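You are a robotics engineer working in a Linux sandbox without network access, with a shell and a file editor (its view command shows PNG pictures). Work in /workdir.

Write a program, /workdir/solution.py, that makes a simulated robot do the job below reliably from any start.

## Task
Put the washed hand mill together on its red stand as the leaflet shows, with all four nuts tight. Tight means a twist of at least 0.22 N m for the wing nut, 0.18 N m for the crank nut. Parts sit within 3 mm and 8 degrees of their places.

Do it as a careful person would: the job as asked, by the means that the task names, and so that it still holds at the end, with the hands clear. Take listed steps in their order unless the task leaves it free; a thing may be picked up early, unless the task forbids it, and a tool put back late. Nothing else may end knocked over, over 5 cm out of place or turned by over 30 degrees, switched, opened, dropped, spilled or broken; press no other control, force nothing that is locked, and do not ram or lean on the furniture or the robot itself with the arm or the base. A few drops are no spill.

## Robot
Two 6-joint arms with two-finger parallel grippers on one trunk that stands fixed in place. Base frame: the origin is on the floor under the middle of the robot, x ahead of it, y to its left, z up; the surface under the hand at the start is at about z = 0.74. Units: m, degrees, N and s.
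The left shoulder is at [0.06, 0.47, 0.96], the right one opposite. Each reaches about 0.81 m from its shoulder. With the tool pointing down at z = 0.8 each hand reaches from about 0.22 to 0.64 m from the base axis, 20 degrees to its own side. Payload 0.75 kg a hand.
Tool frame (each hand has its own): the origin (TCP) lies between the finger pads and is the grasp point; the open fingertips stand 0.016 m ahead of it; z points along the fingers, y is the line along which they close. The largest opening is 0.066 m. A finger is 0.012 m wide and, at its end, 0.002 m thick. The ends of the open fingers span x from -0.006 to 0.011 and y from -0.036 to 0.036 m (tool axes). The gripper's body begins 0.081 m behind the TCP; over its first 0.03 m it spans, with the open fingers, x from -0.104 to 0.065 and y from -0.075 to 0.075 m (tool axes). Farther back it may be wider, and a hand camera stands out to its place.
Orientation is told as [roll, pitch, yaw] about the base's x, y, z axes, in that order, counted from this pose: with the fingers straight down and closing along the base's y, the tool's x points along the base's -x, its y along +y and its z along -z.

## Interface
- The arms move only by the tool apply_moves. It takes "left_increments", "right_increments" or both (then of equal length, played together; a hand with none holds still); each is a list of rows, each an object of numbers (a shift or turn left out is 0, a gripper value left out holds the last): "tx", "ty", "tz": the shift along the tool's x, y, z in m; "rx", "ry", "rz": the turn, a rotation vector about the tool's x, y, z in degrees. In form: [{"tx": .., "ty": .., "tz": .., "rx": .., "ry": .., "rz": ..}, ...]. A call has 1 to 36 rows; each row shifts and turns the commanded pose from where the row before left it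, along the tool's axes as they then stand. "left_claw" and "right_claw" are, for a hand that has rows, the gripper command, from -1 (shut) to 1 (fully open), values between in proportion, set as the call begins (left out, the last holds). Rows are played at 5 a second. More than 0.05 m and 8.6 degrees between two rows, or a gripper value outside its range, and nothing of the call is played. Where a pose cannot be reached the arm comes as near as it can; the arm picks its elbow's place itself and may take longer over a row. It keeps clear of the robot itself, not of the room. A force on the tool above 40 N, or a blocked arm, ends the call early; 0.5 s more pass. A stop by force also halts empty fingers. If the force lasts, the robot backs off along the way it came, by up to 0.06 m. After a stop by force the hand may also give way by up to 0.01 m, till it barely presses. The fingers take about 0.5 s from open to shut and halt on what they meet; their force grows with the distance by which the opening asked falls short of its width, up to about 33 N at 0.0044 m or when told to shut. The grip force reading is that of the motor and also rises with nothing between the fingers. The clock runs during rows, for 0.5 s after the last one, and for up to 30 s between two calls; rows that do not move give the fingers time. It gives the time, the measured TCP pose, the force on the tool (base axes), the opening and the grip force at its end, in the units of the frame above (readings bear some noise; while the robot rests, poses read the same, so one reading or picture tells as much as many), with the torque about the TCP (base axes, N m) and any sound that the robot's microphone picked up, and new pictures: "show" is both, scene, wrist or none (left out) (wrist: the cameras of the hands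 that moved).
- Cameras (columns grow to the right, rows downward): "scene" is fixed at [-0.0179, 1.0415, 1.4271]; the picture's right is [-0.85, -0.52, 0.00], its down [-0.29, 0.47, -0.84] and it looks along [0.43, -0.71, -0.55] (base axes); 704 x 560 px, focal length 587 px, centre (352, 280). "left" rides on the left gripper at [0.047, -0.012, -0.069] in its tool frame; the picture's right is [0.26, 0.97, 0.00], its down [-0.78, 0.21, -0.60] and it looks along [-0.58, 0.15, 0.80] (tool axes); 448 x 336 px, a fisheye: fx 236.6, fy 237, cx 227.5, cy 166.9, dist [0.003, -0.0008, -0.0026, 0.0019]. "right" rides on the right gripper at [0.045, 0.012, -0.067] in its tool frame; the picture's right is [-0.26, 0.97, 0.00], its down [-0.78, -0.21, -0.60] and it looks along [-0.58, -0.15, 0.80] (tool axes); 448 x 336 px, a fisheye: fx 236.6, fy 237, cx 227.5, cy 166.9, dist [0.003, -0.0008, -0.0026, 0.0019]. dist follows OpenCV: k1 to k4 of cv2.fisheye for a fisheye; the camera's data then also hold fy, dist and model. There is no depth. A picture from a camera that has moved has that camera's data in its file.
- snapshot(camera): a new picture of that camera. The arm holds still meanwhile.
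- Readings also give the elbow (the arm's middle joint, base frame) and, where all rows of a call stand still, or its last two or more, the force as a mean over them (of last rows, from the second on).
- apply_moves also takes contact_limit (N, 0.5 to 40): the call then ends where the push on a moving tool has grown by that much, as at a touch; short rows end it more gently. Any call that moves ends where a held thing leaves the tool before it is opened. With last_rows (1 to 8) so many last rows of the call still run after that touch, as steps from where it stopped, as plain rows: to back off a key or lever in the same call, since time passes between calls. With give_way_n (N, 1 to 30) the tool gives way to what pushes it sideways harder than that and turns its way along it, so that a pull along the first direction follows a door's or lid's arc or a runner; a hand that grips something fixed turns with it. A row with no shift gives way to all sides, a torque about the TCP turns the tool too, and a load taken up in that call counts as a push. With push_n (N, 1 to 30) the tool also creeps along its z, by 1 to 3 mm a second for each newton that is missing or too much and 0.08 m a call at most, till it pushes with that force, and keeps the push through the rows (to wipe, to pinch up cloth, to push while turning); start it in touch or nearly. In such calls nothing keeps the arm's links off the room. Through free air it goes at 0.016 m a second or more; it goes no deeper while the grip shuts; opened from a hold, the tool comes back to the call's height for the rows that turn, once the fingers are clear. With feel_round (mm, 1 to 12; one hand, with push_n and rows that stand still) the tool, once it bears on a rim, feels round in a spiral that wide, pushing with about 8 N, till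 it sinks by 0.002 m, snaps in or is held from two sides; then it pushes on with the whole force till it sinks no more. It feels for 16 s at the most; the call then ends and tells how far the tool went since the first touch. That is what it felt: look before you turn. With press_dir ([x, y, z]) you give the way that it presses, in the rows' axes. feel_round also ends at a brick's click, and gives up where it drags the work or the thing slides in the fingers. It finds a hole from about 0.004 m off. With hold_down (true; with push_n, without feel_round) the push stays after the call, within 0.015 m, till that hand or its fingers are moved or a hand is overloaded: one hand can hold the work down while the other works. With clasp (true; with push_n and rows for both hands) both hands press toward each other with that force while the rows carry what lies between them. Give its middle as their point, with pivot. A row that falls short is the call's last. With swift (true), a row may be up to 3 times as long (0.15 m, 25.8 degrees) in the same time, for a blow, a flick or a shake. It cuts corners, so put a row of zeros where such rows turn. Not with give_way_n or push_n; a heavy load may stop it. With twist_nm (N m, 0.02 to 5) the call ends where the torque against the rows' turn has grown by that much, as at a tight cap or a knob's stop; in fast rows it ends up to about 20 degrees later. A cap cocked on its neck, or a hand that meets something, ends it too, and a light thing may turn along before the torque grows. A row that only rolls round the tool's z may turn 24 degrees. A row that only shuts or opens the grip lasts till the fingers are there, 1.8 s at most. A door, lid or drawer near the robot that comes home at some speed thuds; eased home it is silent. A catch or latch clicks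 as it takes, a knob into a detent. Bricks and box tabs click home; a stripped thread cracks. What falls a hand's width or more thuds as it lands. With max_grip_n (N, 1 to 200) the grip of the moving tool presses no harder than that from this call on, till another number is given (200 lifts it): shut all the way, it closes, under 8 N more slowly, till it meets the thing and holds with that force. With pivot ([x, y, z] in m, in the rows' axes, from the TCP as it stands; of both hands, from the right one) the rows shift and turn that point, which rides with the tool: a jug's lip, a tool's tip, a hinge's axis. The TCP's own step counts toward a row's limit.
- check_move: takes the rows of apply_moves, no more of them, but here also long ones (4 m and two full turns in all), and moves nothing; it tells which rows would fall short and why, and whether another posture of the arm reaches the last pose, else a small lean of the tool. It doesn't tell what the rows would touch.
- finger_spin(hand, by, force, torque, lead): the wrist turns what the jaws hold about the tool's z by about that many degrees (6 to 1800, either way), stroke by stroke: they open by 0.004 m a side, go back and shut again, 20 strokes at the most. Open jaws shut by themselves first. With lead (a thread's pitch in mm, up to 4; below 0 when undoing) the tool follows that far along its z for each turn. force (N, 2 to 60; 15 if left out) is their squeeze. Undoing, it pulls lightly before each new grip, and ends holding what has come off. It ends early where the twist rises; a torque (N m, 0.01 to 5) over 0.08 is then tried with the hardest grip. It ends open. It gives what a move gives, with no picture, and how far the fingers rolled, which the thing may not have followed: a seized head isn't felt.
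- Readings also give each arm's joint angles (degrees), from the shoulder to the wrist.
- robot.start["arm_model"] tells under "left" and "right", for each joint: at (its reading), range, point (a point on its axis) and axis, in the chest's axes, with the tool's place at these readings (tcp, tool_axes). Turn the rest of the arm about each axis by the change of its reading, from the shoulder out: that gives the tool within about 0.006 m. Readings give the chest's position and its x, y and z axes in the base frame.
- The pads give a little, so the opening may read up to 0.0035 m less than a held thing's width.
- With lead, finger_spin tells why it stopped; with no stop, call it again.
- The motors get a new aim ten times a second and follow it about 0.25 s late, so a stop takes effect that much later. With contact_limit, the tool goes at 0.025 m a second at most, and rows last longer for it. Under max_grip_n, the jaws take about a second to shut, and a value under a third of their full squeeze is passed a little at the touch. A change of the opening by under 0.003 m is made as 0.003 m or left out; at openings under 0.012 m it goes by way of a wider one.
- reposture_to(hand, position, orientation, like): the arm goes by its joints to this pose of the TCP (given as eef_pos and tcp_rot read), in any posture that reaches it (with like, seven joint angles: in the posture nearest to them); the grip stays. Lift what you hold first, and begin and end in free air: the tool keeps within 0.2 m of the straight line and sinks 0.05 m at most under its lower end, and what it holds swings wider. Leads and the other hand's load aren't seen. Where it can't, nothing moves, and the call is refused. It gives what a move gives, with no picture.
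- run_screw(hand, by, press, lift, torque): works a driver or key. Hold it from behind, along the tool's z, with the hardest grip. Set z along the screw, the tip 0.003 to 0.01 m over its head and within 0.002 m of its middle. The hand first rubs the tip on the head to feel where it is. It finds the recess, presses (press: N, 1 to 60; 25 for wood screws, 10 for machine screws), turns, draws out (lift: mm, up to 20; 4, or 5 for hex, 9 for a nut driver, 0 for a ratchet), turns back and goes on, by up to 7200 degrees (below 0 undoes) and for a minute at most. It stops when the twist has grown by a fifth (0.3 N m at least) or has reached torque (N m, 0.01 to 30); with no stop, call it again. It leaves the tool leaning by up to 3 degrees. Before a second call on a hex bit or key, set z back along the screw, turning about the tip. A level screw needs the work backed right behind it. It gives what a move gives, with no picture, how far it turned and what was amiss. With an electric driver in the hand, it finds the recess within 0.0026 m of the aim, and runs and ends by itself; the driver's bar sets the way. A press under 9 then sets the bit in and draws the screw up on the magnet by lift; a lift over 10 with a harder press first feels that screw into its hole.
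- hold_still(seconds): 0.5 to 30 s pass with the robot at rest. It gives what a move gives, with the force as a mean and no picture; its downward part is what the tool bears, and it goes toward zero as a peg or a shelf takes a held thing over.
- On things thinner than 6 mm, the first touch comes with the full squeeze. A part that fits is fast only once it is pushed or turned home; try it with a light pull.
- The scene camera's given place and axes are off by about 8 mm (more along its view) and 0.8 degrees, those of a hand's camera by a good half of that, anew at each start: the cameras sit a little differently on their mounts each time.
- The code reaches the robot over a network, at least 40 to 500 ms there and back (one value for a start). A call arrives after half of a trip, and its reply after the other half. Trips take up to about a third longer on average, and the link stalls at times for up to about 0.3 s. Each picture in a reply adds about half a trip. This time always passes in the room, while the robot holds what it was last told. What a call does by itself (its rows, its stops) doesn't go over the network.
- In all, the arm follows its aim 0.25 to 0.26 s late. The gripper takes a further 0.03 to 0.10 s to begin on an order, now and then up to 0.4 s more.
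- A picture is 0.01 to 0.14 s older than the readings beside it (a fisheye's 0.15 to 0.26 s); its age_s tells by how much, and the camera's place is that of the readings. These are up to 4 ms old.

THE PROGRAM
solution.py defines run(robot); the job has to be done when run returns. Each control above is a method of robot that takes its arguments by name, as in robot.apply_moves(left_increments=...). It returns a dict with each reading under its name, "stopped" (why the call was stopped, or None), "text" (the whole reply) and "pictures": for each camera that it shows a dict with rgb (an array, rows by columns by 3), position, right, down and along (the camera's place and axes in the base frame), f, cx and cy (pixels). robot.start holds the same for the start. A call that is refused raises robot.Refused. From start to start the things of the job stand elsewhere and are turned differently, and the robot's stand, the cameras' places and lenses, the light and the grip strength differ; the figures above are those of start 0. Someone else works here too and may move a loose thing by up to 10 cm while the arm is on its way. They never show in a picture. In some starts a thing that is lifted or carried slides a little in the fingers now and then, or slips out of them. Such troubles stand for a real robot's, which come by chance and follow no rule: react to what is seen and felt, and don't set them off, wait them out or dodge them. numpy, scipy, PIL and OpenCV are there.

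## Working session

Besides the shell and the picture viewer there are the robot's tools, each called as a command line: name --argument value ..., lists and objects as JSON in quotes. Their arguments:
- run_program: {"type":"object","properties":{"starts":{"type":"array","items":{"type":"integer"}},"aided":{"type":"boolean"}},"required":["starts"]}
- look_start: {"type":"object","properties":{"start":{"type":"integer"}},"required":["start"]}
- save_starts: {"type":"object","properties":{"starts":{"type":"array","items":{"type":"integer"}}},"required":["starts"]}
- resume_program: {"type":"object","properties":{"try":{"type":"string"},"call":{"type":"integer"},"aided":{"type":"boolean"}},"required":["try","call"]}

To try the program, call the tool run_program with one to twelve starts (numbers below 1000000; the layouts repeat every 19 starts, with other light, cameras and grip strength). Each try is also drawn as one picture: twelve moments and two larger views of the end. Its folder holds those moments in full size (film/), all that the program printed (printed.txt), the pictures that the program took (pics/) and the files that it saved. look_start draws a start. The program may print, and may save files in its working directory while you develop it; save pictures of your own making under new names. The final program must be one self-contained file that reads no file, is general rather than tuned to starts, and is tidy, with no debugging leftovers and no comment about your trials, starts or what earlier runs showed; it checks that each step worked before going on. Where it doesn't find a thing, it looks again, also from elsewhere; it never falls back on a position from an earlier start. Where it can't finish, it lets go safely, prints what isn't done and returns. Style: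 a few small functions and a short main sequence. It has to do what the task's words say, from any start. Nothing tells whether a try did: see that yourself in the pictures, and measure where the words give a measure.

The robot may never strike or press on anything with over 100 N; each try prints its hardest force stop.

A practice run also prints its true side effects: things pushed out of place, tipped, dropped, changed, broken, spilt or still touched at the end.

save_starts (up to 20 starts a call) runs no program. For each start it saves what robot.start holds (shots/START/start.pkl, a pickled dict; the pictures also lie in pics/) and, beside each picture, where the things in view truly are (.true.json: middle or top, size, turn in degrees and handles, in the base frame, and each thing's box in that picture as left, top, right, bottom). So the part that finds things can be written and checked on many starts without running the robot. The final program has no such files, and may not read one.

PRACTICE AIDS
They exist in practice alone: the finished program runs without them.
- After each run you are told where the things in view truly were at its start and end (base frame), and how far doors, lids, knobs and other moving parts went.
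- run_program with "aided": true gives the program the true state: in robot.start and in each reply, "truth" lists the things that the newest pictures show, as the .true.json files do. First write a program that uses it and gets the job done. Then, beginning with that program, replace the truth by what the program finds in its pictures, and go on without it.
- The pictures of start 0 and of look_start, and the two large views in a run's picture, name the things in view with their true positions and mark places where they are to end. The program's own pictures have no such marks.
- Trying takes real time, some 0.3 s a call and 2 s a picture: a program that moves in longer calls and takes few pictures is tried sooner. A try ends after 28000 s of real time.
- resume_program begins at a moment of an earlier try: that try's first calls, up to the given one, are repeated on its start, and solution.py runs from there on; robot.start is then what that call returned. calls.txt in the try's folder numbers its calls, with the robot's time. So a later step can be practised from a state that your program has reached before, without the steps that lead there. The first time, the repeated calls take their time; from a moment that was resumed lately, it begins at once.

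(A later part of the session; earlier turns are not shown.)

run_program --starts '[227,228,230,231,232,234,237,238,239,240,241,256]' --aided false

```text
start 227: the program ran to its end; ended at 2705 s after 1035 calls; force stops 0; side effects: none; picture: runs/036_start227/film.png
truly, at the start (base frame, m): flanged bush middle [0.558, 0.168, 0.754], turned -118.0 degrees; mill shaft middle [0.54, 0.077, 0.825], turned -90.0 degrees; meal sweeper middle [0.416, 0.08, 0.751], turned 79.0 degrees; round grinding plate middle [0.295, 0.283, 0.749], turned -39.0 degrees; feed auger middle [0.461, -0.235, 0.76], turned 90.0 degrees; guard ring middle [0.397, 0.703, 0.76], turned 26.0 degrees; three-eared grinding plate middle [0.455, 0.471, 0.749], turned 19.0 degrees; brass spacer middle [0.352, -0.107, 0.753], turned -138.0 degrees; rubber buffer middle [0.636, 0.203, 0.744], turned -86.0 degrees; brass spacer middle [0.27, -0.081, 0.753], turned -117.0 degrees; rubber buffer middle [0.586, -0.182, 0.744], turned 100.0 degrees; brass spacer middle [0.366, -0.212, 0.753], turned 72.0 degrees; rubber buffer middle [0.452, -0.285, 0.744], turned -165.0 degrees; mill hopper middle [0.574, 0.755, 0.775], turned 169.0 degrees; mill crank middle [0.483, -0.114, 0.77], turned 61.0 degrees; wing nut middle [0.302, 0.475, 0.749], turned -42.0 degrees
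truly, at the end (base frame, m): mill shaft middle [0.449, 0.26, 0.855], turned 152.0 degrees; round grinding plate middle [0.449, 0.26, 0.825], turned -26.0 degrees; feed auger middle [0.449, 0.259, 0.854], turned 32.0 degrees; guard ring middle [0.452, 0.26, 0.804], turned -90.0 degrees; three-eared grinding plate middle [0.44, 0.278, 0.835], turned 30.0 degrees; brass spacer middle [0.409, 0.189, 0.813], turned -64.0 degrees; rubber buffer middle [0.41, 0.189, 0.837], turned -86.0 degrees; brass spacer middle [0.409, 0.331, 0.813], turned -117.0 degrees; rubber buffer middle [0.408, 0.331, 0.837], turned 166.0 degrees; brass spacer middle [0.531, 0.26, 0.813], turned 144.0 degrees; rubber buffer middle [0.532, 0.26, 0.837], turned -76.0 degrees; mill hopper middle [0.45, 0.259, 0.868], turned 101.0 degrees; mill crank middle [0.45, 0.216, 0.942], turned -90.0 degrees; wing nut middle [0.409, 0.331, 0.853], turned -168.0 degrees; wing nut middle [0.409, 0.189, 0.853], turned 126.0 degrees; wing nut middle [0.532, 0.26, 0.853], turned -98.0 degrees
The mill is put together and its four nuts are tight.

start 228: the program ran to its end; ended at 2691 s after 1069 calls; force stops 0; side effects: none; picture: runs/036_start228/film.png
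truly, at the start (base frame, m): flanged bush middle [0.313, -0.075, 0.754], turned -81.0 degrees; mill shaft middle [0.59, 0.077, 0.825], turned -90.0 degrees; meal sweeper middle [0.415, -0.16, 0.751], turned 9.0 degrees; round grinding plate middle [0.388, 0.376, 0.749], turned 65.0 degrees; feed auger middle [0.398, 0.078, 0.76], turned -66.0 degrees; guard ring middle [0.408, 0.538, 0.76], turned 42.0 degrees; three-eared grinding plate middle [0.588, 0.526, 0.749], turned 0.0 degrees; brass spacer middle [0.509, 0.406, 0.753], turned -47.0 degrees; rubber buffer middle [0.574, -0.127, 0.744], turned -158.0 degrees; brass spacer middle [0.393, -0.082, 0.753], turned -90.0 degrees; rubber buffer middle [0.53, -0.007, 0.744], turned -175.0 degrees; brass spacer middle [0.38, -0.243, 0.753], turned -42.0 degrees; rubber buffer middle [0.374, 0.009, 0.744], turned 26.0 degrees; mill hopper middle [0.644, 0.721, 0.775], turned -168.0 degrees; mill crank middle [0.681, -0.118, 0.77], turned -20.0 degrees; wing nut middle [0.525, 0.085, 0.749], turned -155.0 degrees
truly, at the end (base frame, m): mill shaft middle [0.5, 0.261, 0.855], turned 150.0 degrees; meal sweeper middle [0.505, 0.25, 0.804], turned 30.0 degrees; round grinding plate middle [0.5, 0.261, 0.825], turned 32.0 degrees; feed auger middle [0.499, 0.261, 0.854], turned -90.0 degrees; guard ring middle [0.503, 0.26, 0.804], turned -92.0 degrees; three-eared grinding plate middle [0.521, 0.26, 0.835], turned -90.0 degrees; brass spacer middle [0.582, 0.26, 0.813], turned -41.0 degrees; rubber buffer middle [0.459, 0.19, 0.837], turned -145.0 degrees; brass spacer middle [0.459, 0.331, 0.813], turned -107.0 degrees; rubber buffer middle [0.458, 0.331, 0.837], turned -115.0 degrees; brass spacer middle [0.459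, 0.189, 0.813], turned 57.0 degrees; rubber buffer middle [0.582, 0.259, 0.837], turned 38.0 degrees; mill hopper middle [0.5, 0.26, 0.868], turned 166.0 degrees; mill crank middle [0.5, 0.217, 0.942], turned -90.0 degrees; wing nut middle [0.459, 0.331, 0.853], turned 162.0 degrees; wing nut middle [0.582, 0.26, 0.853], turned 87.0 degrees
Starting over, as the left arm was stopped (stopped in row 10 (left hand): the held thing left the tool; the commanded pose is now the measured one).
Starting over, as the left arm was stopped (stopped in row 5 (left hand): the held thing left the tool; the commanded pose is now the measured one).
Starting over, as the left arm was stopped (stopped in row 11 (left hand): the held thing left the tool; the commanded pose is now the measured one).
Starting over, as the left arm was stopped (stopped in row 8 (left hand): the held thing left the tool; the commanded pose is now the measured one).
The mill is put together and its four nuts are tight.

start 230: the program ran to its end; ended at 2406 s after 955 calls; force stops 0; side effects: none; picture: runs/036_start230/film.png
truly, at the start (base frame, m): flanged bush middle [0.346, -0.089, 0.754], turned 55.0 degrees; mill shaft middle [0.54, 0.077, 0.825], turned -90.0 degrees; meal sweeper middle [0.595, -0.077, 0.751], turned 152.0 degrees; round grinding plate middle [0.336, 0.472, 0.749], turned -139.0 degrees; feed auger middle [0.282, -0.048, 0.76], turned -80.0 degrees; guard ring middle [0.36, 0.63, 0.76], turned -6.0 degrees; three-eared grinding plate middle [0.578, 0.496, 0.749], turned 171.0 degrees; brass spacer middle [0.29, 0.011, 0.753], turned -120.0 degrees; rubber buffer middle [0.625, 0.222, 0.744], turned -128.0 degrees; brass spacer middle [0.285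, 0.319, 0.753], turned -120.0 degrees; rubber buffer middle [0.358, -0.197, 0.744], turned -157.0 degrees; brass spacer middle [0.462, 0.055, 0.753], turned -4.0 degrees; rubber buffer middle [0.369, -0.001, 0.744], turned 95.0 degrees; mill hopper middle [0.582, 0.748, 0.775], turned -79.0 degrees; mill crank middle [0.489, -0.247, 0.77], turned 150.0 degrees; wing nut middle [0.48, 0.116, 0.749], turned -32.0 degrees
truly, at the end (base frame, m): mill shaft middle [0.45, 0.26, 0.855], turned -29.0 degrees; round grinding plate middle [0.45, 0.26, 0.825], turned 36.0 degrees; feed auger middle [0.45, 0.26, 0.854], turned 31.0 degrees; guard ring middle [0.452, 0.259, 0.804], turned -90.0 degrees; three-eared grinding plate middle [0.439, 0.242, 0.835], turned 150.0 degrees; brass spacer middle [0.409, 0.19, 0.813], turned -170.0 degrees; rubber buffer middle [0.409, 0.189, 0.837], turned -93.0 degrees; brass spacer middle [0.532, 0.26, 0.813], turned -113.0 degrees; rubber buffer middle [0.532, 0.26, 0.837], turned -54.0 degrees; brass spacer middle [0.409, 0.331, 0.813], turned 8.0 degrees; rubber buffer middle [0.409, 0.331, 0.837], turned 120.0 degrees; mill hopper middle [0.45, 0.26, 0.868], turned -129.0 degrees; mill crank middle [0.45, 0.216, 0.942], turned -91.0 degrees; wing nut middle [0.409, 0.331, 0.853], turned -162.0 degrees; wing nut middle [0.409, 0.189, 0.853], turned 122.0 degrees; wing nut middle [0.532, 0.26, 0.853], turned -94.0 degrees
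The mill is put together and its four nuts are tight.

start 231: the program ran to its end; ended at 2427 s after 933 calls; force stops 0; side effects: none; picture: runs/036_start231/film.png
truly, at the start (base frame, m): flanged bush middle [0.286, -0.011, 0.754], turned 163.0 degrees; mill shaft middle [0.54, 0.177, 0.825], turned -90.0 degrees; meal sweeper middle [0.597, 0.252, 0.751], turned -175.0 degrees; round grinding plate middle [0.348, 0.624, 0.749], turned 66.0 degrees; feed auger middle [0.6, 0.376, 0.76], turned 155.0 degrees; guard ring middle [0.386, 0.816, 0.76], turned 146.0 degrees; three-eared grinding plate middle [0.539, 0.627, 0.749], turned -16.0 degrees; brass spacer middle [0.288, 0.164, 0.753], turned 20.0 degrees; rubber buffer middle [0.49, 0.028, 0.744], turned -73.0 degrees; brass spacer middle [0.354, -0.029, 0.753], turned 120.0 degrees; rubber buffer middle [0.306, 0.03, 0.744], turned -72.0 degrees; brass spacer middle [0.471, 0.21, 0.753], turned -161.0 degrees; rubber buffer middle [0.609, -0.071, 0.744], turned -106.0 degrees; mill hopper middle [0.549, 0.823, 0.775], turned -178.0 degrees; mill crank middle [0.511, -0.1, 0.77], turned -163.0 degrees; wing nut middle [0.291, 0.429, 0.749], turned 115.0 degrees
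truly, at the end (base frame, m): mill shaft middle [0.45, 0.36, 0.855], turned 93.0 degrees; meal sweeper middle [0.445, 0.35, 0.804], turned -27.0 degrees; round grinding plate middle [0.45, 0.361, 0.825], turned -26.0 degrees; feed auger middle [0.45, 0.361, 0.854], turned 33.0 degrees; guard ring middle [0.452, 0.36, 0.804], turned -93.0 degrees; three-eared grinding plate middle [0.439, 0.378, 0.835], turned 30.0 degrees; brass spacer middle [0.532, 0.36, 0.813], turned 74.0 degrees; rubber buffer middle [0.408, 0.431, 0.837], turned -49.0 degrees; brass spacer middle [0.409, 0.289, 0.813], turned -152.0 degrees; rubber buffer middle [0.532, 0.36, 0.837], turned -27.0 degrees; brass spacer middle [0.409, 0.431, 0.813], turned -11.0 degrees; rubber buffer middle [0.409, 0.289, 0.837], turned -48.0 degrees; mill hopper middle [0.45, 0.36, 0.868], turned 136.0 degrees; mill crank middle [0.451, 0.316, 0.942], turned -89.0 degrees; wing nut middle [0.409, 0.289, 0.853], turned 143.0 degrees; wing nut middle [0.409, 0.431, 0.853], turned -161.0 degrees
The mill is put together and its four nuts are tight.

start 232: the program ran to its end; ended at 3030 s after 1166 calls; force stops 0; side effects: none; picture: runs/036_start232/film.png
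truly, at the start (base frame, m): flanged bush middle [0.604, -0.242, 0.754], turned -138.0 degrees; mill shaft middle [0.54, -0.023, 0.825], turned -90.0 degrees; meal sweeper middle [0.407, -0.009, 0.751], turned -147.0 degrees; round grinding plate middle [0.624, 0.203, 0.749], turned 4.0 degrees; feed auger middle [0.344, -0.184, 0.76], turned -74.0 degrees; guard ring middle [0.328, 0.573, 0.76], turned 76.0 degrees; three-eared grinding plate middle [0.489, 0.358, 0.749], turned -1.0 degrees; brass spacer middle [0.323, -0.118, 0.753], turned -90.0 degrees; rubber buffer middle [0.418, -0.262, 0.744], turned 12.0 degrees; brass spacer middle [0.304, -0.318, 0.753], turned -21.0 degrees; rubber buffer middle [0.621, -0.278, 0.744], turned 23.0 degrees; brass spacer middle [0.324, 0.136, 0.753], turned 97.0 degrees; rubber buffer middle [0.621, -0.079, 0.744], turned -96.0 degrees; mill hopper middle [0.62, 0.54, 0.775], turned 121.0 degrees; mill crank middle [0.486, -0.157, 0.77], turned 147.0 degrees; wing nut middle [0.459, 0.473, 0.749], turned 143.0 degrees
truly, at the end (base frame, m): mill shaft middle [0.449, 0.16, 0.855], turned 152.0 degrees; meal sweeper middle [0.454, 0.17, 0.804], turned 154.0 degrees; round grinding plate middle [0.45, 0.16, 0.825], turned -23.0 degrees; feed auger middle [0.45, 0.16, 0.854], turned -147.0 degrees; guard ring middle [0.452, 0.16, 0.804], turned -90.0 degrees; three-eared grinding plate middle [0.44, 0.177, 0.835], turned 30.0 degrees; brass spacer middle [0.409, 0.231, 0.813], turned -91.0 degrees; rubber buffer middle [0.531, 0.16, 0.837], turned -35.0 degrees; brass spacer middle [0.532, 0.16, 0.813], turned 132.0 degrees; rubber buffer middle [0.409, 0.231, 0.837], turned 85.0 degrees; brass spacer middle [0.409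, 0.089, 0.813], turned -25.0 degrees; rubber buffer middle [0.409, 0.088, 0.837], turned -61.0 degrees; mill hopper middle [0.45, 0.159, 0.868], turned -8.0 degrees; mill crank middle [0.449, 0.116, 0.942], turned -90.0 degrees; wing nut middle [0.409, 0.231, 0.853], turned -158.0 degrees; wing nut middle [0.409, 0.089, 0.853], turned -38.0 degrees
Starting over, as the right arm was stopped (stopped in row 7 (right hand): the held thing left the tool; the commanded pose is now the measured one).
Starting over, as the right arm was stopped (stopped in row 10 (right hand): the held thing left the tool; the commanded pose is now the measured one).
Starting over, as the left arm was stopped (stopped in row 21 (left hand): the held thing left the tool; the commanded pose is now the measured one).
Starting over, as the fingers have missed the hopper.
Starting over, as the fingers have missed the hopper.
The mill is put together and its four nuts are tight.

start 234: the program ran to its end; ended at 2983 s after 1119 calls; force stops 0; side effects: none; picture: runs/036_start234/film.png
truly, at the start (base frame, m): flanged bush middle [0.416, -0.079, 0.754], turned -40.0 degrees; mill shaft middle [0.59, 0.027, 0.825], turned -90.0 degrees; meal sweeper middle [0.448, 0.039, 0.751], turned 16.0 degrees; round grinding plate middle [0.378, 0.374, 0.749], turned -133.0 degrees; feed auger middle [0.308, 0.209, 0.76], turned -29.0 degrees; guard ring middle [0.391, 0.564, 0.76], turned 106.0 degrees; three-eared grinding plate middle [0.56, 0.445, 0.749], turned -90.0 degrees; brass spacer middle [0.639, 0.054, 0.753], turned 27.0 degrees; rubber buffer middle [0.353, -0.121, 0.744], turned -120.0 degrees; brass spacer middle [0.674, 0.108, 0.753], turned 27.0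 degrees; rubber buffer middle [0.437, -0.141, 0.744], turned 29.0 degrees; brass spacer middle [0.531, -0.008, 0.753], turned 55.0 degrees; rubber buffer middle [0.622, -0.103, 0.744], turned 3.0 degrees; mill hopper middle [0.596, 0.612, 0.775], turned 165.0 degrees; mill crank middle [0.552, -0.187, 0.77], turned 156.0 degrees; wing nut middle [0.596, 0.123, 0.749], turned 127.0 degrees
truly, at the end (base frame, m): mill shaft middle [0.499, 0.21, 0.855], turned 34.0 degrees; meal sweeper middle [0.511, 0.211, 0.804], turned 97.0 degrees; round grinding plate middle [0.499, 0.21, 0.825], turned 38.0 degrees; feed auger middle [0.5, 0.21, 0.854], turned 94.0 degrees; guard ring middle [0.502, 0.211, 0.804], turned -89.0 degrees; three-eared grinding plate middle [0.521, 0.209, 0.835], turned -90.0 degrees; brass spacer middle [0.458, 0.281, 0.813], turned 94.0 degrees; rubber buffer middle [0.459, 0.281, 0.837], turned -106.0 degrees; brass spacer middle [0.459, 0.139, 0.813], turned 94.0 degrees; rubber buffer middle [0.458, 0.14, 0.837], turned -11.0 degrees; mill hopper middle [0.5, 0.209, 0.868], turned 104.0 degrees; mill crank middle [0.5, 0.166, 0.942], turned -89.0 degrees; wing nut middle [0.459, 0.281, 0.853], turned -153.0 degrees; wing nut middle [0.459, 0.139, 0.853], turned 124.0 degrees; wing nut middle [0.582, 0.21, 0.853], turned -22.0 degrees; crank nut middle [0.499, 0.21, 0.935], turned 60.0 degrees
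The mill is put together and its four nuts are tight.

start 237: the program ran to its end; ended at 2616 s after 959 calls; force stops 0; side effects: none; picture: runs/036_start237/film.png
truly, at the start (base frame, m): flanged bush middle [0.329, -0.406, 0.754], turned -171.0 degrees; mill shaft middle [0.54, -0.223, 0.825], turned -90.0 degrees; meal sweeper middle [0.587, -0.078, 0.751], turned -122.0 degrees; round grinding plate middle [0.304, 0.036, 0.749], turned 61.0 degrees; feed auger middle [0.402, -0.299, 0.76], turned 30.0 degrees; guard ring middle [0.37, 0.436, 0.76], turned -156.0 degrees; three-eared grinding plate middle [0.562, 0.219, 0.749], turned -160.0 degrees; brass spacer middle [0.478, -0.28, 0.753], turned 28.0 degrees; rubber buffer middle [0.389, -0.225, 0.744], turned 89.0 degrees; brass spacer middle [0.379, -0.378, 0.753], turned 37.0 degrees; rubber buffer middle [0.272, -0.405, 0.744], turned 158.0 degrees; brass spacer middle [0.349, -0.55, 0.753], turned 11.0 degrees; rubber buffer middle [0.636, -0.232, 0.744], turned 158.0 degrees; mill hopper middle [0.551, 0.447, 0.775], turned -127.0 degrees; mill crank middle [0.477, -0.415, 0.77], turned 154.0 degrees; wing nut middle [0.412, 0.07, 0.749], turned 74.0 degrees
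truly, at the end (base frame, m): mill shaft middle [0.45, -0.04, 0.855], turned 28.0 degrees; round grinding plate middle [0.45, -0.04, 0.825], turned -89.0 degrees; feed auger middle [0.45, -0.04, 0.854], turned -151.0 degrees; guard ring middle [0.451, -0.04, 0.804], turned -90.0 degrees; three-eared grinding plate middle [0.44, -0.058, 0.835], turned 150.0 degrees; brass spacer middle [0.409, -0.111, 0.813], turned 83.0 degrees; rubber buffer middle [0.409, 0.031, 0.837], turned -99.0 degrees; brass spacer middle [0.409, 0.031, 0.813], turned -145.0 degrees; rubber buffer middle [0.409, -0.111, 0.837], turned -179.0 degrees; mill hopper middle [0.451, -0.041, 0.868], turned -128.0 degrees; mill crank middle [0.449, -0.084, 0.942], turned -92.0 degrees; wing nut middle [0.409, -0.111, 0.853], turned 142.0 degrees; wing nut middle [0.409, 0.031, 0.853], turned 29.0 degrees; wing nut middle [0.532, -0.04, 0.853], turned -122.0 degrees; crank nut middle [0.45, -0.04, 0.935], turned 165.0 degrees
The mill is put together and its four nuts are tight.

start 238: the program ran to its end; ended at 2773 s after 1045 calls; force stops 0; side effects: none; picture: runs/036_start238/film.png
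truly, at the start (base frame, m): flanged bush middle [0.322, -0.166, 0.754], turned -43.0 degrees; mill shaft middle [0.54, 0.077, 0.825], turned -90.0 degrees; meal sweeper middle [0.583, 0.184, 0.751], turned -172.0 degrees; round grinding plate middle [0.344, 0.395, 0.749], turned 156.0 degrees; feed auger middle [0.547, -0.178, 0.76], turned -26.0 degrees; guard ring middle [0.335, 0.603, 0.76], turned 169.0 degrees; three-eared grinding plate middle [0.552, 0.467, 0.749], turned -150.0 degrees; brass spacer middle [0.327, -0.228, 0.753], turned 64.0 degrees; rubber buffer middle [0.368, -0.057, 0.744], turned -44.0 degrees; brass spacer middle [0.494, -0.217, 0.753], turned -169.0 degrees; rubber buffer middle [0.437, -0.104, 0.744], turned -107.0 degrees; brass spacer middle [0.292, 0.161, 0.753], turned -17.0 degrees; rubber buffer middle [0.492, -0.108, 0.744], turned -5.0 degrees; mill hopper middle [0.592, 0.712, 0.775], turned -77.0 degrees; mill crank middle [0.567, -0.02, 0.772], turned 15.0 degrees; wing nut middle [0.364, 0.048, 0.749], turned 77.0 degrees
truly, at the end (base frame, m): mill shaft middle [0.449, 0.26, 0.855], turned 90.0 degrees; meal sweeper middle [0.444, 0.25, 0.804], turned -28.0 degrees; round grinding plate middle [0.449, 0.26, 0.825], turned 91.0 degrees; feed auger middle [0.45, 0.26, 0.854], turned -150.0 degrees; guard ring middle [0.452, 0.26, 0.804], turned -89.0 degrees; three-eared grinding plate middle [0.47, 0.259, 0.835], turned -90.0 degrees; brass spacer middle [0.532, 0.26, 0.813], turned -60.0 degrees; rubber buffer middle [0.532, 0.26, 0.837], turned -106.0 degrees; brass spacer middle [0.409, 0.33, 0.813], turned -128.0 degrees; rubber buffer middle [0.408, 0.331, 0.837], turned -36.0 degrees; brass spacer middle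 [0.409, 0.19, 0.813], turned -76.0 degrees; rubber buffer middle [0.409, 0.189, 0.837], turned 31.0 degrees; mill hopper middle [0.45, 0.259, 0.868], turned -132.0 degrees; mill crank middle [0.449, 0.216, 0.942], turned -90.0 degrees; wing nut middle [0.532, 0.26, 0.853], turned 82.0 degrees; wing nut middle [0.409, 0.331, 0.853], turned -164.0 degrees
Starting over, as the buffer is not where it was.
The mill is put together and its four nuts are tight.

start 239: the program ran to its end; ended at 2540 s after 1046 calls; force stops 0; side effects: none; picture: runs/036_start239/film.png
truly, at the start (base frame, m): flanged bush middle [0.602, -0.092, 0.754], turned 106.0 degrees; mill shaft middle [0.54, 0.077, 0.825], turned -90.0 degrees; meal sweeper middle [0.289, 0.254, 0.751], turned 7.0 degrees; round grinding plate middle [0.43, 0.416, 0.749], turned -81.0 degrees; feed auger middle [0.294, -0.062, 0.76], turned 151.0 degrees; guard ring middle [0.365, 0.603, 0.76], turned -74.0 degrees; three-eared grinding plate middle [0.585, 0.562, 0.749], turned 0.0 degrees; brass spacer middle [0.287, 0.08, 0.753], turned -127.0 degrees; rubber buffer middle [0.58, 0.148, 0.744], turned -32.0 degrees; brass spacer middle [0.648, 0.115, 0.753], turned 69.0 degrees; rubber buffer middle [0.331, 0.023, 0.744], turned 10.0 degrees; brass spacer middle [0.329, 0.155, 0.753], turned -13.0 degrees; rubber buffer middle [0.359, -0.062, 0.744], turned 150.0 degrees; mill hopper middle [0.52, 0.727, 0.775], turned 171.0 degrees; mill crank middle [0.494, -0.104, 0.77], turned 21.0 degrees; wing nut middle [0.277, 0.152, 0.749], turned -58.0 degrees
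truly, at the end (base frame, m): mill shaft middle [0.45, 0.261, 0.855], turned 93.0 degrees; meal sweeper middle [0.457, 0.251, 0.804], turned 33.0 degrees; round grinding plate middle [0.45, 0.261, 0.825], turned 96.0 degrees; feed auger middle [0.451, 0.261, 0.854], turned 93.0 degrees; guard ring middle [0.453, 0.26, 0.804], turned -91.0 degrees; three-eared grinding plate middle [0.471, 0.259, 0.835], turned -90.0 degrees; brass spacer middle [0.409, 0.331, 0.813], turned -107.0 degrees; rubber buffer middle [0.409, 0.189, 0.837], turned -16.0 degrees; rubber buffer middle [0.409, 0.331, 0.837], turned 54.0 degrees; brass spacer middle [0.41, 0.189, 0.813], turned -79.0 degrees; mill hopper middle [0.451, 0.259, 0.868], turned 102.0 degrees; mill crank middle [0.451, 0.217, 0.942], turned -89.0 degrees; wing nut middle [0.532, 0.26, 0.853], turned 87.0 degrees; wing nut middle [0.409, 0.189, 0.853], turned -36.0 degrees; wing nut middle [0.409, 0.331, 0.853], turned -158.0 degrees; crank nut middle [0.45, 0.261, 0.935], turned -97.0 degrees
Starting over, as the round plate is not where it was.
Starting over, as there is no free way for the arm.
The mill is put together and its four nuts are tight.

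start 240: the program ran to its end; ended at 2445 s after 1016 calls; force stops 0; side effects: none; picture: runs/036_start240/film.png
truly, at the start (base frame, m): flanged bush middle [0.632, 0.278, 0.754], turned -53.0 degrees; mill shaft middle [0.54, 0.077, 0.825], turned -90.0 degrees; meal sweeper middle [0.501, -0.218, 0.751], turned 46.0 degrees; round grinding plate middle [0.405, 0.417, 0.749], turned -22.0 degrees; feed auger middle [0.576, 0.185, 0.76], turned 5.0 degrees; guard ring middle [0.33, 0.604, 0.76], turned 176.0 degrees; three-eared grinding plate middle [0.558, 0.531, 0.749], turned 90.0 degrees; brass spacer middle [0.417, -0.029, 0.753], turned -24.0 degrees; rubber buffer middle [0.348, 0.141, 0.744], turned 2.0 degrees; brass spacer middle [0.311, 0.304, 0.753], turned 104.0 degrees; rubber buffer middle [0.388, -0.261, 0.744], turned -133.0 degrees; brass spacer middle [0.268, -0.066, 0.753], turned -127.0 degrees; rubber buffer middle [0.316, -0.232, 0.744], turned -4.0 degrees; mill hopper middle [0.508, 0.779, 0.775], turned -142.0 degrees; mill crank middle [0.53, -0.107, 0.77], turned -9.0 degrees; wing nut middle [0.345, 0.08, 0.749], turned 50.0 degrees
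truly, at the end (base frame, m): mill shaft middle [0.45, 0.26, 0.855], turned 151.0 degrees; round grinding plate middle [0.45, 0.26, 0.825], turned -144.0 degrees; feed auger middle [0.45, 0.26, 0.854], turned -88.0 degrees; guard ring middle [0.452, 0.26, 0.804], turned -90.0 degrees; three-eared grinding plate middle [0.441, 0.278, 0.835], turned 30.0 degrees; brass spacer middle [0.409, 0.189, 0.813], turned 66.0 degrees; rubber buffer middle [0.409, 0.331, 0.837], turned 60.0 degrees; brass spacer middle [0.409, 0.331, 0.813], turned -93.0 degrees; rubber buffer middle [0.409, 0.19, 0.837], turned -150.0 degrees; brass spacer middle [0.532, 0.26, 0.813], turned -139.0 degrees; rubber buffer middle [0.531, 0.261, 0.837], turned -30.0 degrees; mill hopper middle [0.451, 0.26, 0.868], turned 159.0 degrees; mill crank middle [0.45, 0.216, 0.942], turned -90.0 degrees; wing nut middle [0.532, 0.26, 0.853], turned 80.0 degrees; wing nut middle [0.409, 0.189, 0.853], turned -28.0 degrees; wing nut middle [0.409, 0.331, 0.853], turned -159.0 degrees
The mill is put together and its four nuts are tight.

start 241: the program ran to its end; ended at 2575 s after 1021 calls; force stops 1, the hardest at 40 N; side effects: none; picture: runs/036_start241/film.png
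truly, at the start (base frame, m): flanged bush middle [0.317, -0.246, 0.754], turned 2.0 degrees; mill shaft middle [0.54, -0.023, 0.825], turned -90.0 degrees; meal sweeper middle [0.402, -0.082, 0.751], turned 171.0 degrees; round grinding plate middle [0.352, 0.392, 0.749], turned -76.0 degrees; feed auger middle [0.607, -0.082, 0.76], turned 41.0 degrees; guard ring middle [0.464, 0.606, 0.76], turned 86.0 degrees; three-eared grinding plate middle [0.547, 0.367, 0.749], turned 142.0 degrees; brass spacer middle [0.274, -0.075, 0.753], turned -65.0 degrees; rubber buffer middle [0.421, -0.27, 0.744], turned -117.0 degrees; brass spacer middle [0.387, -0.323, 0.753], turned 120.0 degrees; rubber buffer middle [0.59, -0.154, 0.744], turned -91.0 degrees; brass spacer middle [0.27, 0.091, 0.753], turned -42.0 degrees; rubber buffer middle [0.476, -0.303, 0.744], turned -4.0 degrees; mill hopper middle [0.644, 0.594, 0.775], turned 112.0 degrees; mill crank middle [0.611, 0.024, 0.77], turned -83.0 degrees; wing nut middle [0.334, 0.104, 0.749], turned 70.0 degrees
truly, at the end (base frame, m): mill shaft middle [0.45, 0.159, 0.855], turned -148.0 degrees; round grinding plate middle [0.45, 0.159, 0.825], turned -147.0 degrees; feed auger middle [0.45, 0.159, 0.854], turned 32.0 degrees; guard ring middle [0.453, 0.161, 0.804], turned -88.0 degrees; three-eared grinding plate middle [0.44, 0.178, 0.835], turned 30.0 degrees; brass spacer middle [0.533, 0.16, 0.813], turned -126.0 degrees; rubber buffer middle [0.531, 0.16, 0.837], turned -83.0 degrees; brass spacer middle [0.409, 0.089, 0.813], turned 95.0 degrees; rubber buffer middle [0.409, 0.088, 0.837], turned -69.0 degrees; brass spacer middle [0.409, 0.231, 0.813], turned 52.0 degrees; rubber buffer middle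 [0.409, 0.231, 0.837], turned 60.0 degrees; mill hopper middle [0.45, 0.16, 0.868], turned 53.0 degrees; mill crank middle [0.449, 0.115, 0.942], turned -91.0 degrees; wing nut middle [0.409, 0.231, 0.853], turned 30.0 degrees; wing nut middle [0.532, 0.16, 0.853], turned -76.0 degrees; wing nut middle [0.409, 0.089, 0.853], turned 149.0 degrees
Starting over, as the left arm was stopped (stopped in row 6 (left hand): the force on the tool passed its limit at 40 N (the readings are from after the stop); the commanded pose is now the measured one).
The mill is put together and its four nuts are tight.

start 256: the program ran to its end; ended at 2653 s after 1081 calls; force stops 2, the hardest at 61 N; side effects: none; picture: runs/036_start256/film.png
truly, at the start (base frame, m): flanged bush middle [0.329, -0.406, 0.754], turned -171.0 degrees; mill shaft middle [0.54, -0.223, 0.825], turned -90.0 degrees; meal sweeper middle [0.587, -0.078, 0.751], turned -122.0 degrees; round grinding plate middle [0.304, 0.036, 0.749], turned 61.0 degrees; feed auger middle [0.402, -0.299, 0.76], turned 30.0 degrees; guard ring middle [0.37, 0.436, 0.76], turned -156.0 degrees; three-eared grinding plate middle [0.562, 0.219, 0.749], turned -160.0 degrees; brass spacer middle [0.478, -0.28, 0.753], turned 28.0 degrees; rubber buffer middle [0.389, -0.225, 0.744], turned 89.0 degrees; brass spacer middle [0.379, -0.378, 0.753], turned 37.0 degrees; rubber buffer middle [0.272, -0.405, 0.744], turned 158.0 degrees; brass spacer middle [0.349, -0.55, 0.753], turned 11.0 degrees; rubber buffer middle [0.636, -0.232, 0.744], turned 158.0 degrees; mill hopper middle [0.551, 0.447, 0.775], turned -127.0 degrees; mill crank middle [0.477, -0.415, 0.77], turned 154.0 degrees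; wing nut middle [0.412, 0.07, 0.749], turned 74.0 degrees
truly, at the end (base frame, m): mill shaft middle [0.45, -0.04, 0.855], turned 30.0 degrees; meal sweeper middle [0.456, -0.05, 0.804], turned 31.0 degrees; round grinding plate middle [0.45, -0.041, 0.825], turned -87.0 degrees; feed auger middle [0.45, -0.041, 0.854], turned -149.0 degrees; guard ring middle [0.453, -0.04, 0.804], turned -89.0 degrees; three-eared grinding plate middle [0.44, -0.058, 0.835], turned 150.0 degrees; rubber buffer middle [0.408, 0.031, 0.837], turned -109.0 degrees; brass spacer middle [0.408, 0.031, 0.813], turned -123.0 degrees; brass spacer middle [0.409, -0.111, 0.813], turned 110.0 degrees; rubber buffer middle [0.41, -0.111, 0.837], turned 177.0 degrees; mill hopper middle [0.451, -0.041, 0.868], turned -120.0 degrees; mill crank middle [0.45, -0.085, 0.942], turned -90.0 degrees; wing nut middle [0.409, -0.111, 0.853], turned 140.0 degrees; wing nut middle [0.409, 0.031, 0.853], turned 24.0 degrees; crank nut middle [0.45, -0.04, 0.935], turned 159.0 degrees
Starting over, as the right arm was stopped (stopped in row 9 (right hand): the force on the tool passed its limit at 61 N (the readings are from after the stop); the commanded pose is now the measured one).
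Starting over, as the right arm was stopped (stopped in row 1 (right hand): the force on the tool passed its limit at 58 N (the readings are from after the stop); the commanded pose is now the measured one).
The mill is put together and its four nuts are tight.
```

```bash
cd /workdir; ls runs/036_start256 runs/036_start256/film; grep -n "passed its limit" runs/036_start256/calls.txt runs/036_start241/calls.txt | cut -c1-250; head -5 runs/036_start256/calls.txt | cut -c1-300; cat dev/calls.py
```

```text
runs/036_start256:
calls.txt
film
film.png
pics
printed.txt
solution.py

runs/036_start256/film:
00_0s.png
01_59s.png
02_142s.png
03_230s.png
04_367s.png
05_592s.png
06_976s.png
07_1202s.png
08_1482s.png
09_1828s.png
10_2253s.png
11_2653s.png
1 3.0 s apply_moves
2 8.5 s apply_moves
3 10.7 s apply_moves
4 12.8 s apply_moves
5 14.9 s apply_moves
# calls.py RUN FROM TO [name...]: readings and truths of logged calls
exec(open('/workdir/dev/rec.py').read()); import numpy as np
np.set_printoptions(precision=1,suppress=True,linewidth=200)
L=readlog(f'/workdir/runs/{sys.argv[1]}/log.pkl')
for n in range(int(sys.argv[2]),int(sys.argv[3])+1):
    _,k,r=L[n]; s='left' if 'left_increments' in k else 'right'
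    print(n,s[0],len(k[s+'_increments']),np.array(r[s+'_eef_pos'])*1e3,np.array(r[s+'_tcp_rot']),'F',np.array(r[s+'_force']),'gap %.1f'%(r[s+'_finger_gap']*1e3),np.delete(r[s+'_joint angles'],2).round() if 'J' in sys.argv else '',(r['stopped'] or '')[:18],
      *['%s %s y%s t%s'%(t['name'][-5:],np.array(t['centre'])*1e3,t.get('yaw'),t.get('tilt')) for t in (r.get('truth') or []) if 'show' in k and any(a in t['name'] for a in sys.argv[4:])])
```

View /workdir/runs/036_start256/film.png

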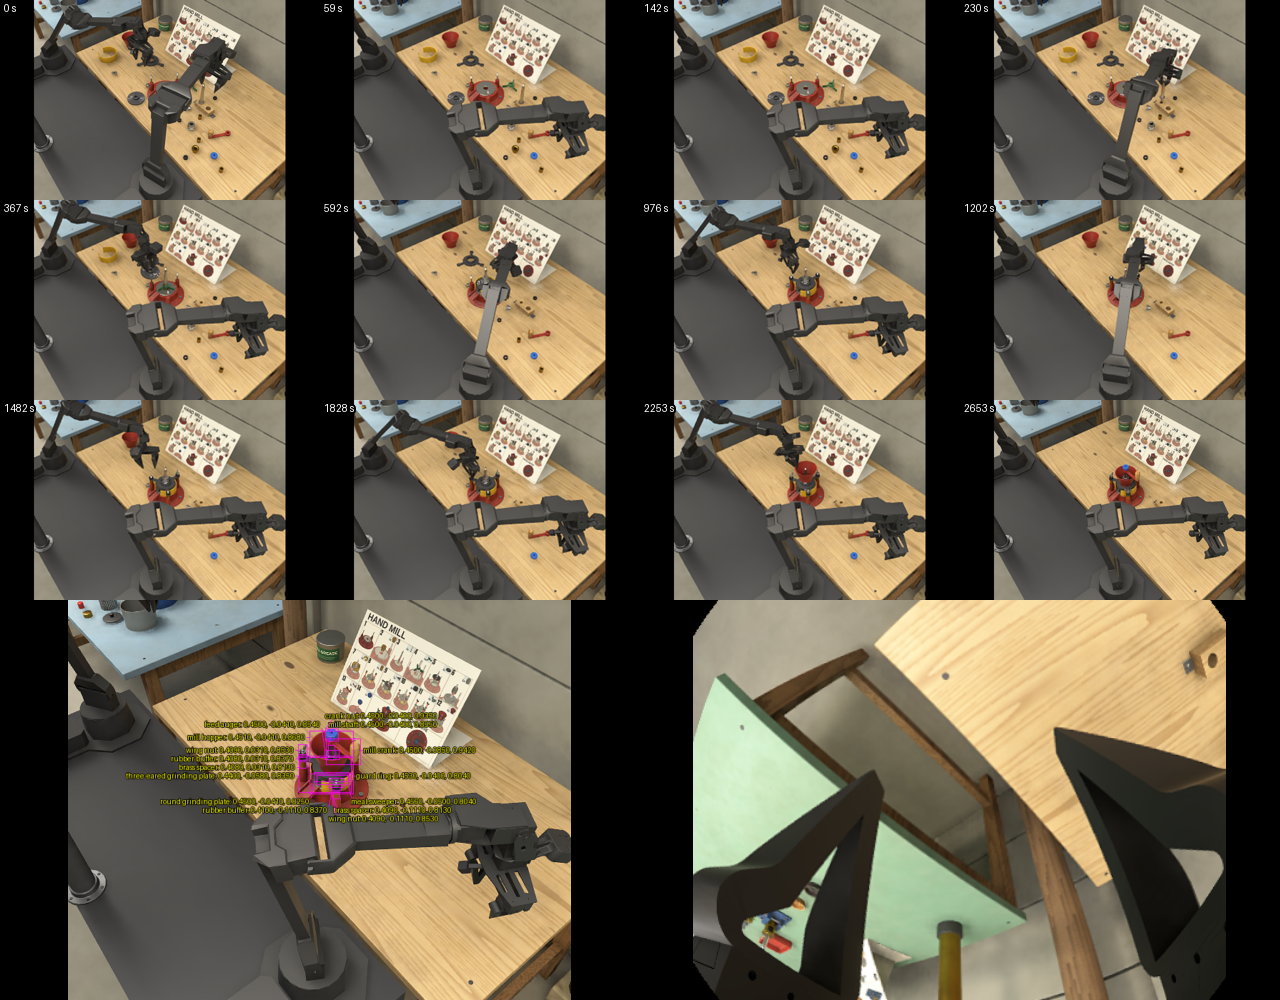

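```bash
cd /workdir && awk '{ $1="";$2=""; print }' runs/036_start256/calls.txt | sort | uniq -c | sort -rn | head; grep -n -v "apply_moves$" runs/036_start256/calls.txt | grep -i -v "twist\|snapshot" | cut -c1-200| head -20; echo; grep -n -v "apply_moves$" runs/036_start241/calls.txt | grep -i -v "twist\|snapshot" | cut -c1-200 | head; ls runs/036_start256/pics | wc -l; ls runs/036_start256/pics | tail -8; du -sh runs/036_start256; df -h /workdir | tail -1
```

```text
   1081   s apply_moves

658
988_right.json
988_right.png
992_right.json
992_right.png
998_right.json
998_right.png
999_right.json
999_right.png
79M	runs/036_start256
/dev/vda        252G   21G   61G  26% /
```

```bash
cd /workdir && cat src/i_bench.py
```

```text
# ---------------------------------------------------------------- looking, taking and putting down

SEARCH_ORDER = ('hopper', 'eared plate', 'round plate', 'guard', 'crank', 'sweeper', 'crank nut', 'block', 'bush',
                'spacer', 'auger', 'wing nut', 'buffer')
COUNTS = {'spacer': 3, 'buffer': 3, 'wing nut': 3}
HEAVY, HEAVY_REACH = ('round plate', 'eared plate'), 0.615
AS_TAKEN, IN_FINGERS = spread(1, 0.5, 0.3, 0.3, 0.2, 3), spread(0.3, 0.1, 0.2, 0.1, 0.3, 0.3)
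AS_MEASURED, AS_SLIPPED = spread(1, 1, 0.1, 0.1, 0.1, 1), spread(0.7, 0.2, 0.5, 0.3, 2, 0.5)


def posture(arm, bearing, reach, height, out=0, side=0, roll=0):
    """Joint angles for a hand held over the table; degrees count toward the arm's own side."""
    return unchain(turn(bearing * DEG * arm.outward) @ shift(reach, 0, height - arm.shoulder[2, 3])
                   @ turn(side * DEG * arm.outward, 0) @ turn(np.pi - out * DEG, 1) @ turn(roll * DEG * arm.outward))


def parking(arm):
    return posture(arm, 30, 0.3, 1.05)


def riding_points(arm, *gaps):
    """Points on the hand, at these openings or its present one, and on what it holds."""
    points = hand_points(*gaps or [arm.gap])
    if arm.load:
        skin = arm.load.shape.skin
        points = np.vstack([points, carry(inv(arm.hold), skin[::len(skin) // 700])])
    return points


class Bench:
    """The two arms and all that is known about the table. `mill` lists the stand and what is already on it,
    `keep_off` holds the heights of obstacles that have no model, `table` marks the table top and `ground` the
    part of it where the parts were laid out."""

    def __init__(self, robot):
        self.arms = [Arm(robot, 'right'), Arm(robot, 'left')]
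        self.things, self.mill, self.table, self.ground = [], [], None, None
        self.keep_off = np.zeros(CELLS, np.float32)

    def others(self, *things):
        return [other for other in self.things if other not in things]

    def near(self, thing):
        return [other for other in self.others(thing)
                if norm(other.centre - thing.centre) < other.shape.radius + thing.shape.radius + 0.1]

    def terrain(self, *without):
        return Terrain(self.others(*without), self.keep_off)

    def above(self, arm, pose, least, points, room=4 * MM):
        """The lowest pose, at least so far straight over this one, that leaves room for the riding points."""
        poses = np.array([shift(z=rise) @ pose for rise in np.arange(0, 0.24, 3 * MM)])
        poses = poses[:max(np.cumprod(arm.reachable(arm.joints(poses))).sum(), 1)]
        clear = self.terrain(arm.load).arm_room(arm, np.nan_to_num(arm.joints(poses)), points) > room
        clear[:int(least / (3 * MM))], clear[-1] = False, True
        return poses[clear.argmax()]

    def withdraw(self, arm, least):
        """Lifts a hand straight up until it is free to move on."""
        points = riding_points(arm) if arm.load else riding_points(arm, arm.gap, OPENING)
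        pose = self.above(arm, arm.tool(), least, points, (11 if arm.load else 7) * MM)
        for _ in range(3):
            if arm.tool()[2, 3] < pose[2, 3] - 3.5 * MM:
                arm.glide(pose, 6 * MM if arm.load else 10 * MM)

    def move(self, arm, q, gap=None, **options):
        """Takes an arm, and what it holds, over everything to a posture. An empty hand sets its opening."""
        if not arm.reachable(q):
            raise Blocked(f'the {arm.side} arm cannot reach that far')
        path = route(arm, q, self.terrain(arm.load), riding_points(arm, gap or arm.gap))
        pace = 40 if not arm.load else 6 if arm.load.name in HEAVY else 20
        arm.follow(path, pace * MM, claw=gap and claw(gap), **{'rest': 2, **options})

    def travel(self, arm, pose, gap=None, **options):
        """The same to a pose of the tool, once the other arm is out of the way."""
        for other in self.arms:
            if other is not arm and abs(other.q - parking(other)).max() > 6 * DEG:
                self.move(other, parking(other))
        self.move(arm, arm.joints(pose), gap, **options)

    def view_from(self, arm, pose):
        self.travel(arm, pose, OPENING, rest=3, show='wrist')
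        return View(arm)

    def peek(self, point, radius, count):
        """Takes pictures of a place from several sides."""
        arm = min(self.arms, key=lambda arm: norm(arm.shoulder[:3, 3] - point))
        poses = np.array([shift(*point) @ turn(side) @ turn(np.pi - tilt, 1) @ turn(roll - side)
                          @ shift(-8 * MM, 0, -away) for away in 50 * MM + np.array([1.2, 2, 3, 4.5]) * radius
                          for side in arm.bearing(point) + np.arange(-90, 181, 45) * DEG
                          for tilt in np.array([4, 18, 32, 46, 58]) * DEG for roll in np.arange(0, 360, 45) * DEG])
        costs = strain(arm.joints(poses)) + slant(poses) ** 2 + 8 * norm(poses[:, :3, 3] - point, axis=1)
        poses, costs = poses[np.isfinite(costs)], costs[np.isfinite(costs)]
        if not len(poses):
            return []
        room = self.terrain().arm_room(arm, arm.joints(poses), hand_points(0, OPENING / 2, OPENING)[::2])
        costs[room < 15 * MM] = np.inf
        sights, views = unit((poses @ arm.mount)[:, :3, 3] - point), []
        for _ in range(count + 3):
            if len(views) == count or not np.isfinite(costs).any():
                break
            k = np.argmin(costs + 0.15 * abs(arm.joints(poses) - arm.q).max(1))
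            with suppress(Blocked):
                views.append(self.view_from(arm, poses[k]))
            costs = costs + 4 * np.clip(1 - norm(sights - sights[k], axis=1) / 0.7, 0, 1)
        return views

    def close_up(self, name, point, count=2):
        return self.peek(point, np.clip(SHAPES[name].radius, 20 * MM, 60 * MM), count)

    def survey(self):
        """Takes pictures of the whole table."""
        views = []
        for arm, bearings in zip(self.arms, ((8, -10, -27, -44, -61), (35, 12, -11, -34, -57))):
            for stop in ([(a, 0.33, 0.97, -12, 0, 0) for a in bearings]
                         + [(a, 0.53, 0.98, 12, 0, 155) for a in bearings[::-1]]
                         + [(a - 12, 0.42, 0.98, 8, 15, 80) for a in bearings[:3]]
                         + [(bearings[3], 0.5, 0.98, 20, 10, 60), (bearings[4] + 8, 0.5, 0.98, 20, -10, -60)]
                         + [(a + 8, 0.38, 1.02, 0, -18, -90) for a in bearings[3:0:-1]]):
                with suppress(Blocked):
                    views.append(self.view_from(arm, arm.tool(posture(arm, *stop))))
        return views

    def area(self):
        return (X > 0.22) & (X < 0.8) & (clearance(self.keep_off == 0) > 16 * MM)

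    def explore(self):
        """Calibrates the arms, then finds the stand, the leaflet and the parts."""
        for _ in range(3):
            views = self.survey()
            calibrate(self.arms, views)
            search = Search(views, self.area())
            self.mill = [stand for _, stand in search.find('stand', 1, [])]
            if self.mill:
                break
        else:
            raise Missing('the stand is nowhere to be seen')
        self.things, parts = list(self.mill), []
        for name in SEARCH_ORDER:
            if name == 'crank':
                self.keep_off = leaflet_heights(views, self.things)
                search.area = self.area()
            found = search.find(name, COUNTS.get(name, 1), self.things)
            if name == 'bush' and not (found and found[0][0] > SURE):
                found = search.find(name, 1, self.things, fallen=True)
            shaft = [(merit, Thing('shaft', thing.pose @ shift(z=4 * MM))) for merit, thing in found if name == 'block']
            parts = best_apart(parts + found + shaft)
            self.things = self.mill + [thing for _, thing in parts]
        self.ground = hull(height_map(self.things))
        self.table = hull(self.ground | table_top(views))

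    def search(self, name, known, spot=None):
        """Finds a thing that is not among the known ones: round a spot if one is given, then all over the table."""
        for reach in [0.3] * (spot is not None) + [None, None]:
            area, found = (clearance(self.table) > 10 * MM) & (self.keep_off < 40 * MM), []
            if reach:
                area &= np.hypot(X - spot[0], Y - spot[1]) < reach
            views = self.peek(np.r_[spot[:2], TABLE + 20 * MM], 0.08, 5) if reach else self.survey()
            for _ in range(5 if reach else 10) if views else []:
                point = sighting(views, name, known, self.keep_off, area)
                close = self.close_up(name, point, 3) or nearest_views(views, point) or views[:3]
                found = best_apart([*found, tumbled(name, close, point, known, self.keep_off)])
                if found[0][0] > SURE - 0.05:
                    break
                views, area = views + close[1:], area & (np.hypot(X - point[0], Y - point[1]) > 22 * MM)
            if found and found[0][0] > LIKELY + 0.03:
                return found[0][1]
        raise Missing(f'the {name} is nowhere to be seen')

    def loose(self, name):
        """A part of this name that is not yet on the mill."""
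        if not any(thing.name == name for thing in self.others(*self.mill)):
            self.things.append(self.search(name, self.things))
        return next(thing for thing in self.others(*self.mill) if thing.name == name)

    def measure(self, thing):
        """Fixes the pose of a loose thing from close by, and tells whether it is there."""
        views, others, pose = self.close_up(thing.name, thing.centre), self.near(thing), thing.pose
        if thing.name in ('round plate', 'auger', 'shaft', 'guard'):
            adjust(thing, views, spread(2, 2, 1, 0.1, 0.1, 5), others)
            best_turn(thing, views, others, range(0, PERIODS[thing.name], 6))
        merit = weigh(thing, views, others, height_map(others))
        if LIKELY < merit < SURE - 0.08:
            better, fallen = tumbled(thing.name, views, thing.centre, others, self.keep_off)
            thing.pose = fallen.pose if better > merit + 0.08 else thing.pose
        thing.pose = thing.pose if merit > LIKELY else pose
        return merit > LIKELY

    def holder(self, thing):
        return next((arm for arm in self.arms if arm.load is thing), None)

    def locate(self, thing):
        """Measures a loose thing, wherever it has got to."""
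        if self.holder(thing):
            self.see_load(self.holder(thing))
        elif not self.measure(thing):
            thing.pose = self.search(thing.name, self.others(thing), thing.centre).pose
            if not self.measure(thing):
                raise Trouble(f'the {thing.name} cannot be made out')

    def see_load(self, arm, leeway=IN_FINGERS):
        """Looks how the load lies in the fingers: as before, unless it fits much better as having slid or swung."""
        view, thing = arm.look(), arm.load
        if not arm.holds(arm.grip):
            raise Trouble(f'the {thing.name} has slipped from the fingers')
        tool = arm.tool(view.q)
        thing.pose = before = tool @ inv(arm.grasp)
        pinch, others, trials = tool @ arm.grip.pinch, self.near(thing), []
        move, support = fit([thing], [view], pinch, leeway, others)
        arm.hold = inv(move @ before) @ tool
        drops = [0] if leeway is AS_TAKEN else range(0, 37 if thing.name == 'shaft' else 7, 3)
        for drop, swing in itertools.product(drops, range(-15, 16, 5)):
            slip = shift(z=-drop * MM) @ pinch @ turn(swing * DEG, 1) @ inv(pinch)
            move, better = fit([Thing(thing.name, slip @ before)], [view], pinch, AS_SLIPPED, others)
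            trials.append((support + 0.12 - better, inv(move @ slip @ before) @ tool))
        cost, slipped = min(trials, key=cheapest)
        if cost < 0:
            arm.hold = arm.grasp = slipped
        thing.pose = tool @ inv(arm.hold)
        return view

    def see_mill(self, views, point, others, drift=0.5):
        """Corrects the place of the whole mill, as it appears from where these pictures were taken."""
        leeway = spread(drift, drift, drift / 5, 0.003, 0.003, 0.05)
        move, _ = fit(self.mill, views, shift(*point), leeway, others, 4)
        for thing in self.mill:
            thing.pose = move @ thing.pose
        return move

    def take(self, thing, plan):
        """Pinches a thing as planned, and lifts it. A heavy one far out is first drawn in to where the arm bears it."""
        if self.holder(thing):
            return
        arm, grip, pose = plan.arm, plan.grip, thing.pose @ plan.hold
        tips, skin = carry(pose, TIP * UP), thing.skin
        rise = skin[norm((skin - tips)[:, :2], axis=1) < 35 * MM, 2].max() - tips[2]
        self.travel(arm, self.above(arm, pose, rise + 12 * MM, hand_points(plan.gap)), plan.gap)
        move, support = fit([thing], [arm.look()], shift(*thing.centre), AS_MEASURED, self.near(thing))
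        if support < 0.25:
            raise Trouble(f'the {thing.name} is not where it was')
        thing.pose = move @ thing.pose
        pose = thing.pose @ plan.hold
        arm.settle(self.above(arm, pose, rise + 7 * MM, hand_points(plan.gap), -np.inf), 1.5 * MM, 3 * MM)
        arm.glide(shift(z=1.5 * MM) @ pose)
        arm.settle(pose, 1.4 * MM, 1.1 * MM)
        if not arm.shut(grip):
            raise Trouble(f'the fingers have missed the {thing.name}')
        centring = carry(inv(arm.tool()) @ pose, grip.pinch[:3, 3])[1] * arm.tool()[:3, 1] * (1, 1, 0)
        arm.load, arm.grip, arm.source, arm.doubt = thing, grip, thing.pose, 2.0
        arm.hold = arm.grasp = inv(shift(*-centring) @ thing.pose) @ arm.tool()
        self.see_load(arm, AS_TAKEN)
        arm.grasp = arm.hold
        out = (thing.centre - arm.shoulder[:3, 3]) * (1, 1, 0)
        if thing.name in HEAVY and norm(out) > HEAVY_REACH + 10 * MM:
            arm.glide(shift(*(HEAVY_REACH * unit(out) - out + 12 * MM * UP)) @ arm.tool(), free=False)
        self.withdraw(arm, 30 * MM)
        self.see_load(arm)
        self.withdraw(arm, 0)

    def let_go(self, arm, rest, rise):
        """Opens the hand, counts on the load to come to rest at a pose, and leaves it."""
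        arm.open(arm.grip.release)
        arm.load.pose, arm.load, arm.doubt = rest, None, 2.0
        self.withdraw(arm, rise)

    def set_down(self, arm, goal, rest):
        """Carries the load to a goal, and lets it go there."""
        self.travel(arm, self.above(arm, goal @ arm.hold, 25 * MM, riding_points(arm)))
        self.see_load(arm)
        arm.glide(shift(z=4 * MM) @ goal @ arm.hold)
        arm.glide(shift(z=-1.5 * MM) @ goal @ arm.hold, free=False)
        self.let_go(arm, rest, 30 * MM)

    def landing(self, arm):
        """The pose of the load if it came straight down on what is under it."""
        pose = arm.tool() @ inv(arm.hold)
        skin = carry(pose, arm.load.shape.skin)
        return shift(z=min((TABLE + height_map(self.others(arm.load))[cells(skin)] - skin[:, 2]).max(), 0)) @ pose

    def recover(self):
        """Gets the hands clear after a trouble. They keep what they still hold."""
        for arm in self.arms:
            with suppress(Trouble):
                if arm.load and not arm.shut(arm.grip):
                    arm.load.pose, arm.load = self.landing(arm), None
                if abs(arm.q - parking(arm)).max() > 6 * DEG:
                    if not arm.load:
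                        arm.open(arm.gap + 12 * MM)
                    self.withdraw(arm, 20 * MM)

    def empty_hands(self, keep=None):
        """Takes what the hands still hold back to where it came from, or else lowers it onto what is under it."""
        for arm in [arm for arm in self.arms if arm.load is not keep]:
            if arm.load:
                with self.attempt():
                    self.set_down(arm, arm.source, arm.source)
            if arm.load:
                with suppress(Trouble):
                    arm.glide(self.landing(arm) @ arm.hold, free=False)
                self.let_go(arm, arm.tool() @ inv(arm.hold), 30 * MM)

    @contextmanager
    def attempt(self):
        """Goes on after a trouble, with the hands clear."""
        try:
            yield
        except Trouble as trouble:
            print(f'Starting over, as {trouble}.')
            self.recover()

    def park(self):
        for arm in self.arms:
            self.move(arm, parking(arm))
```

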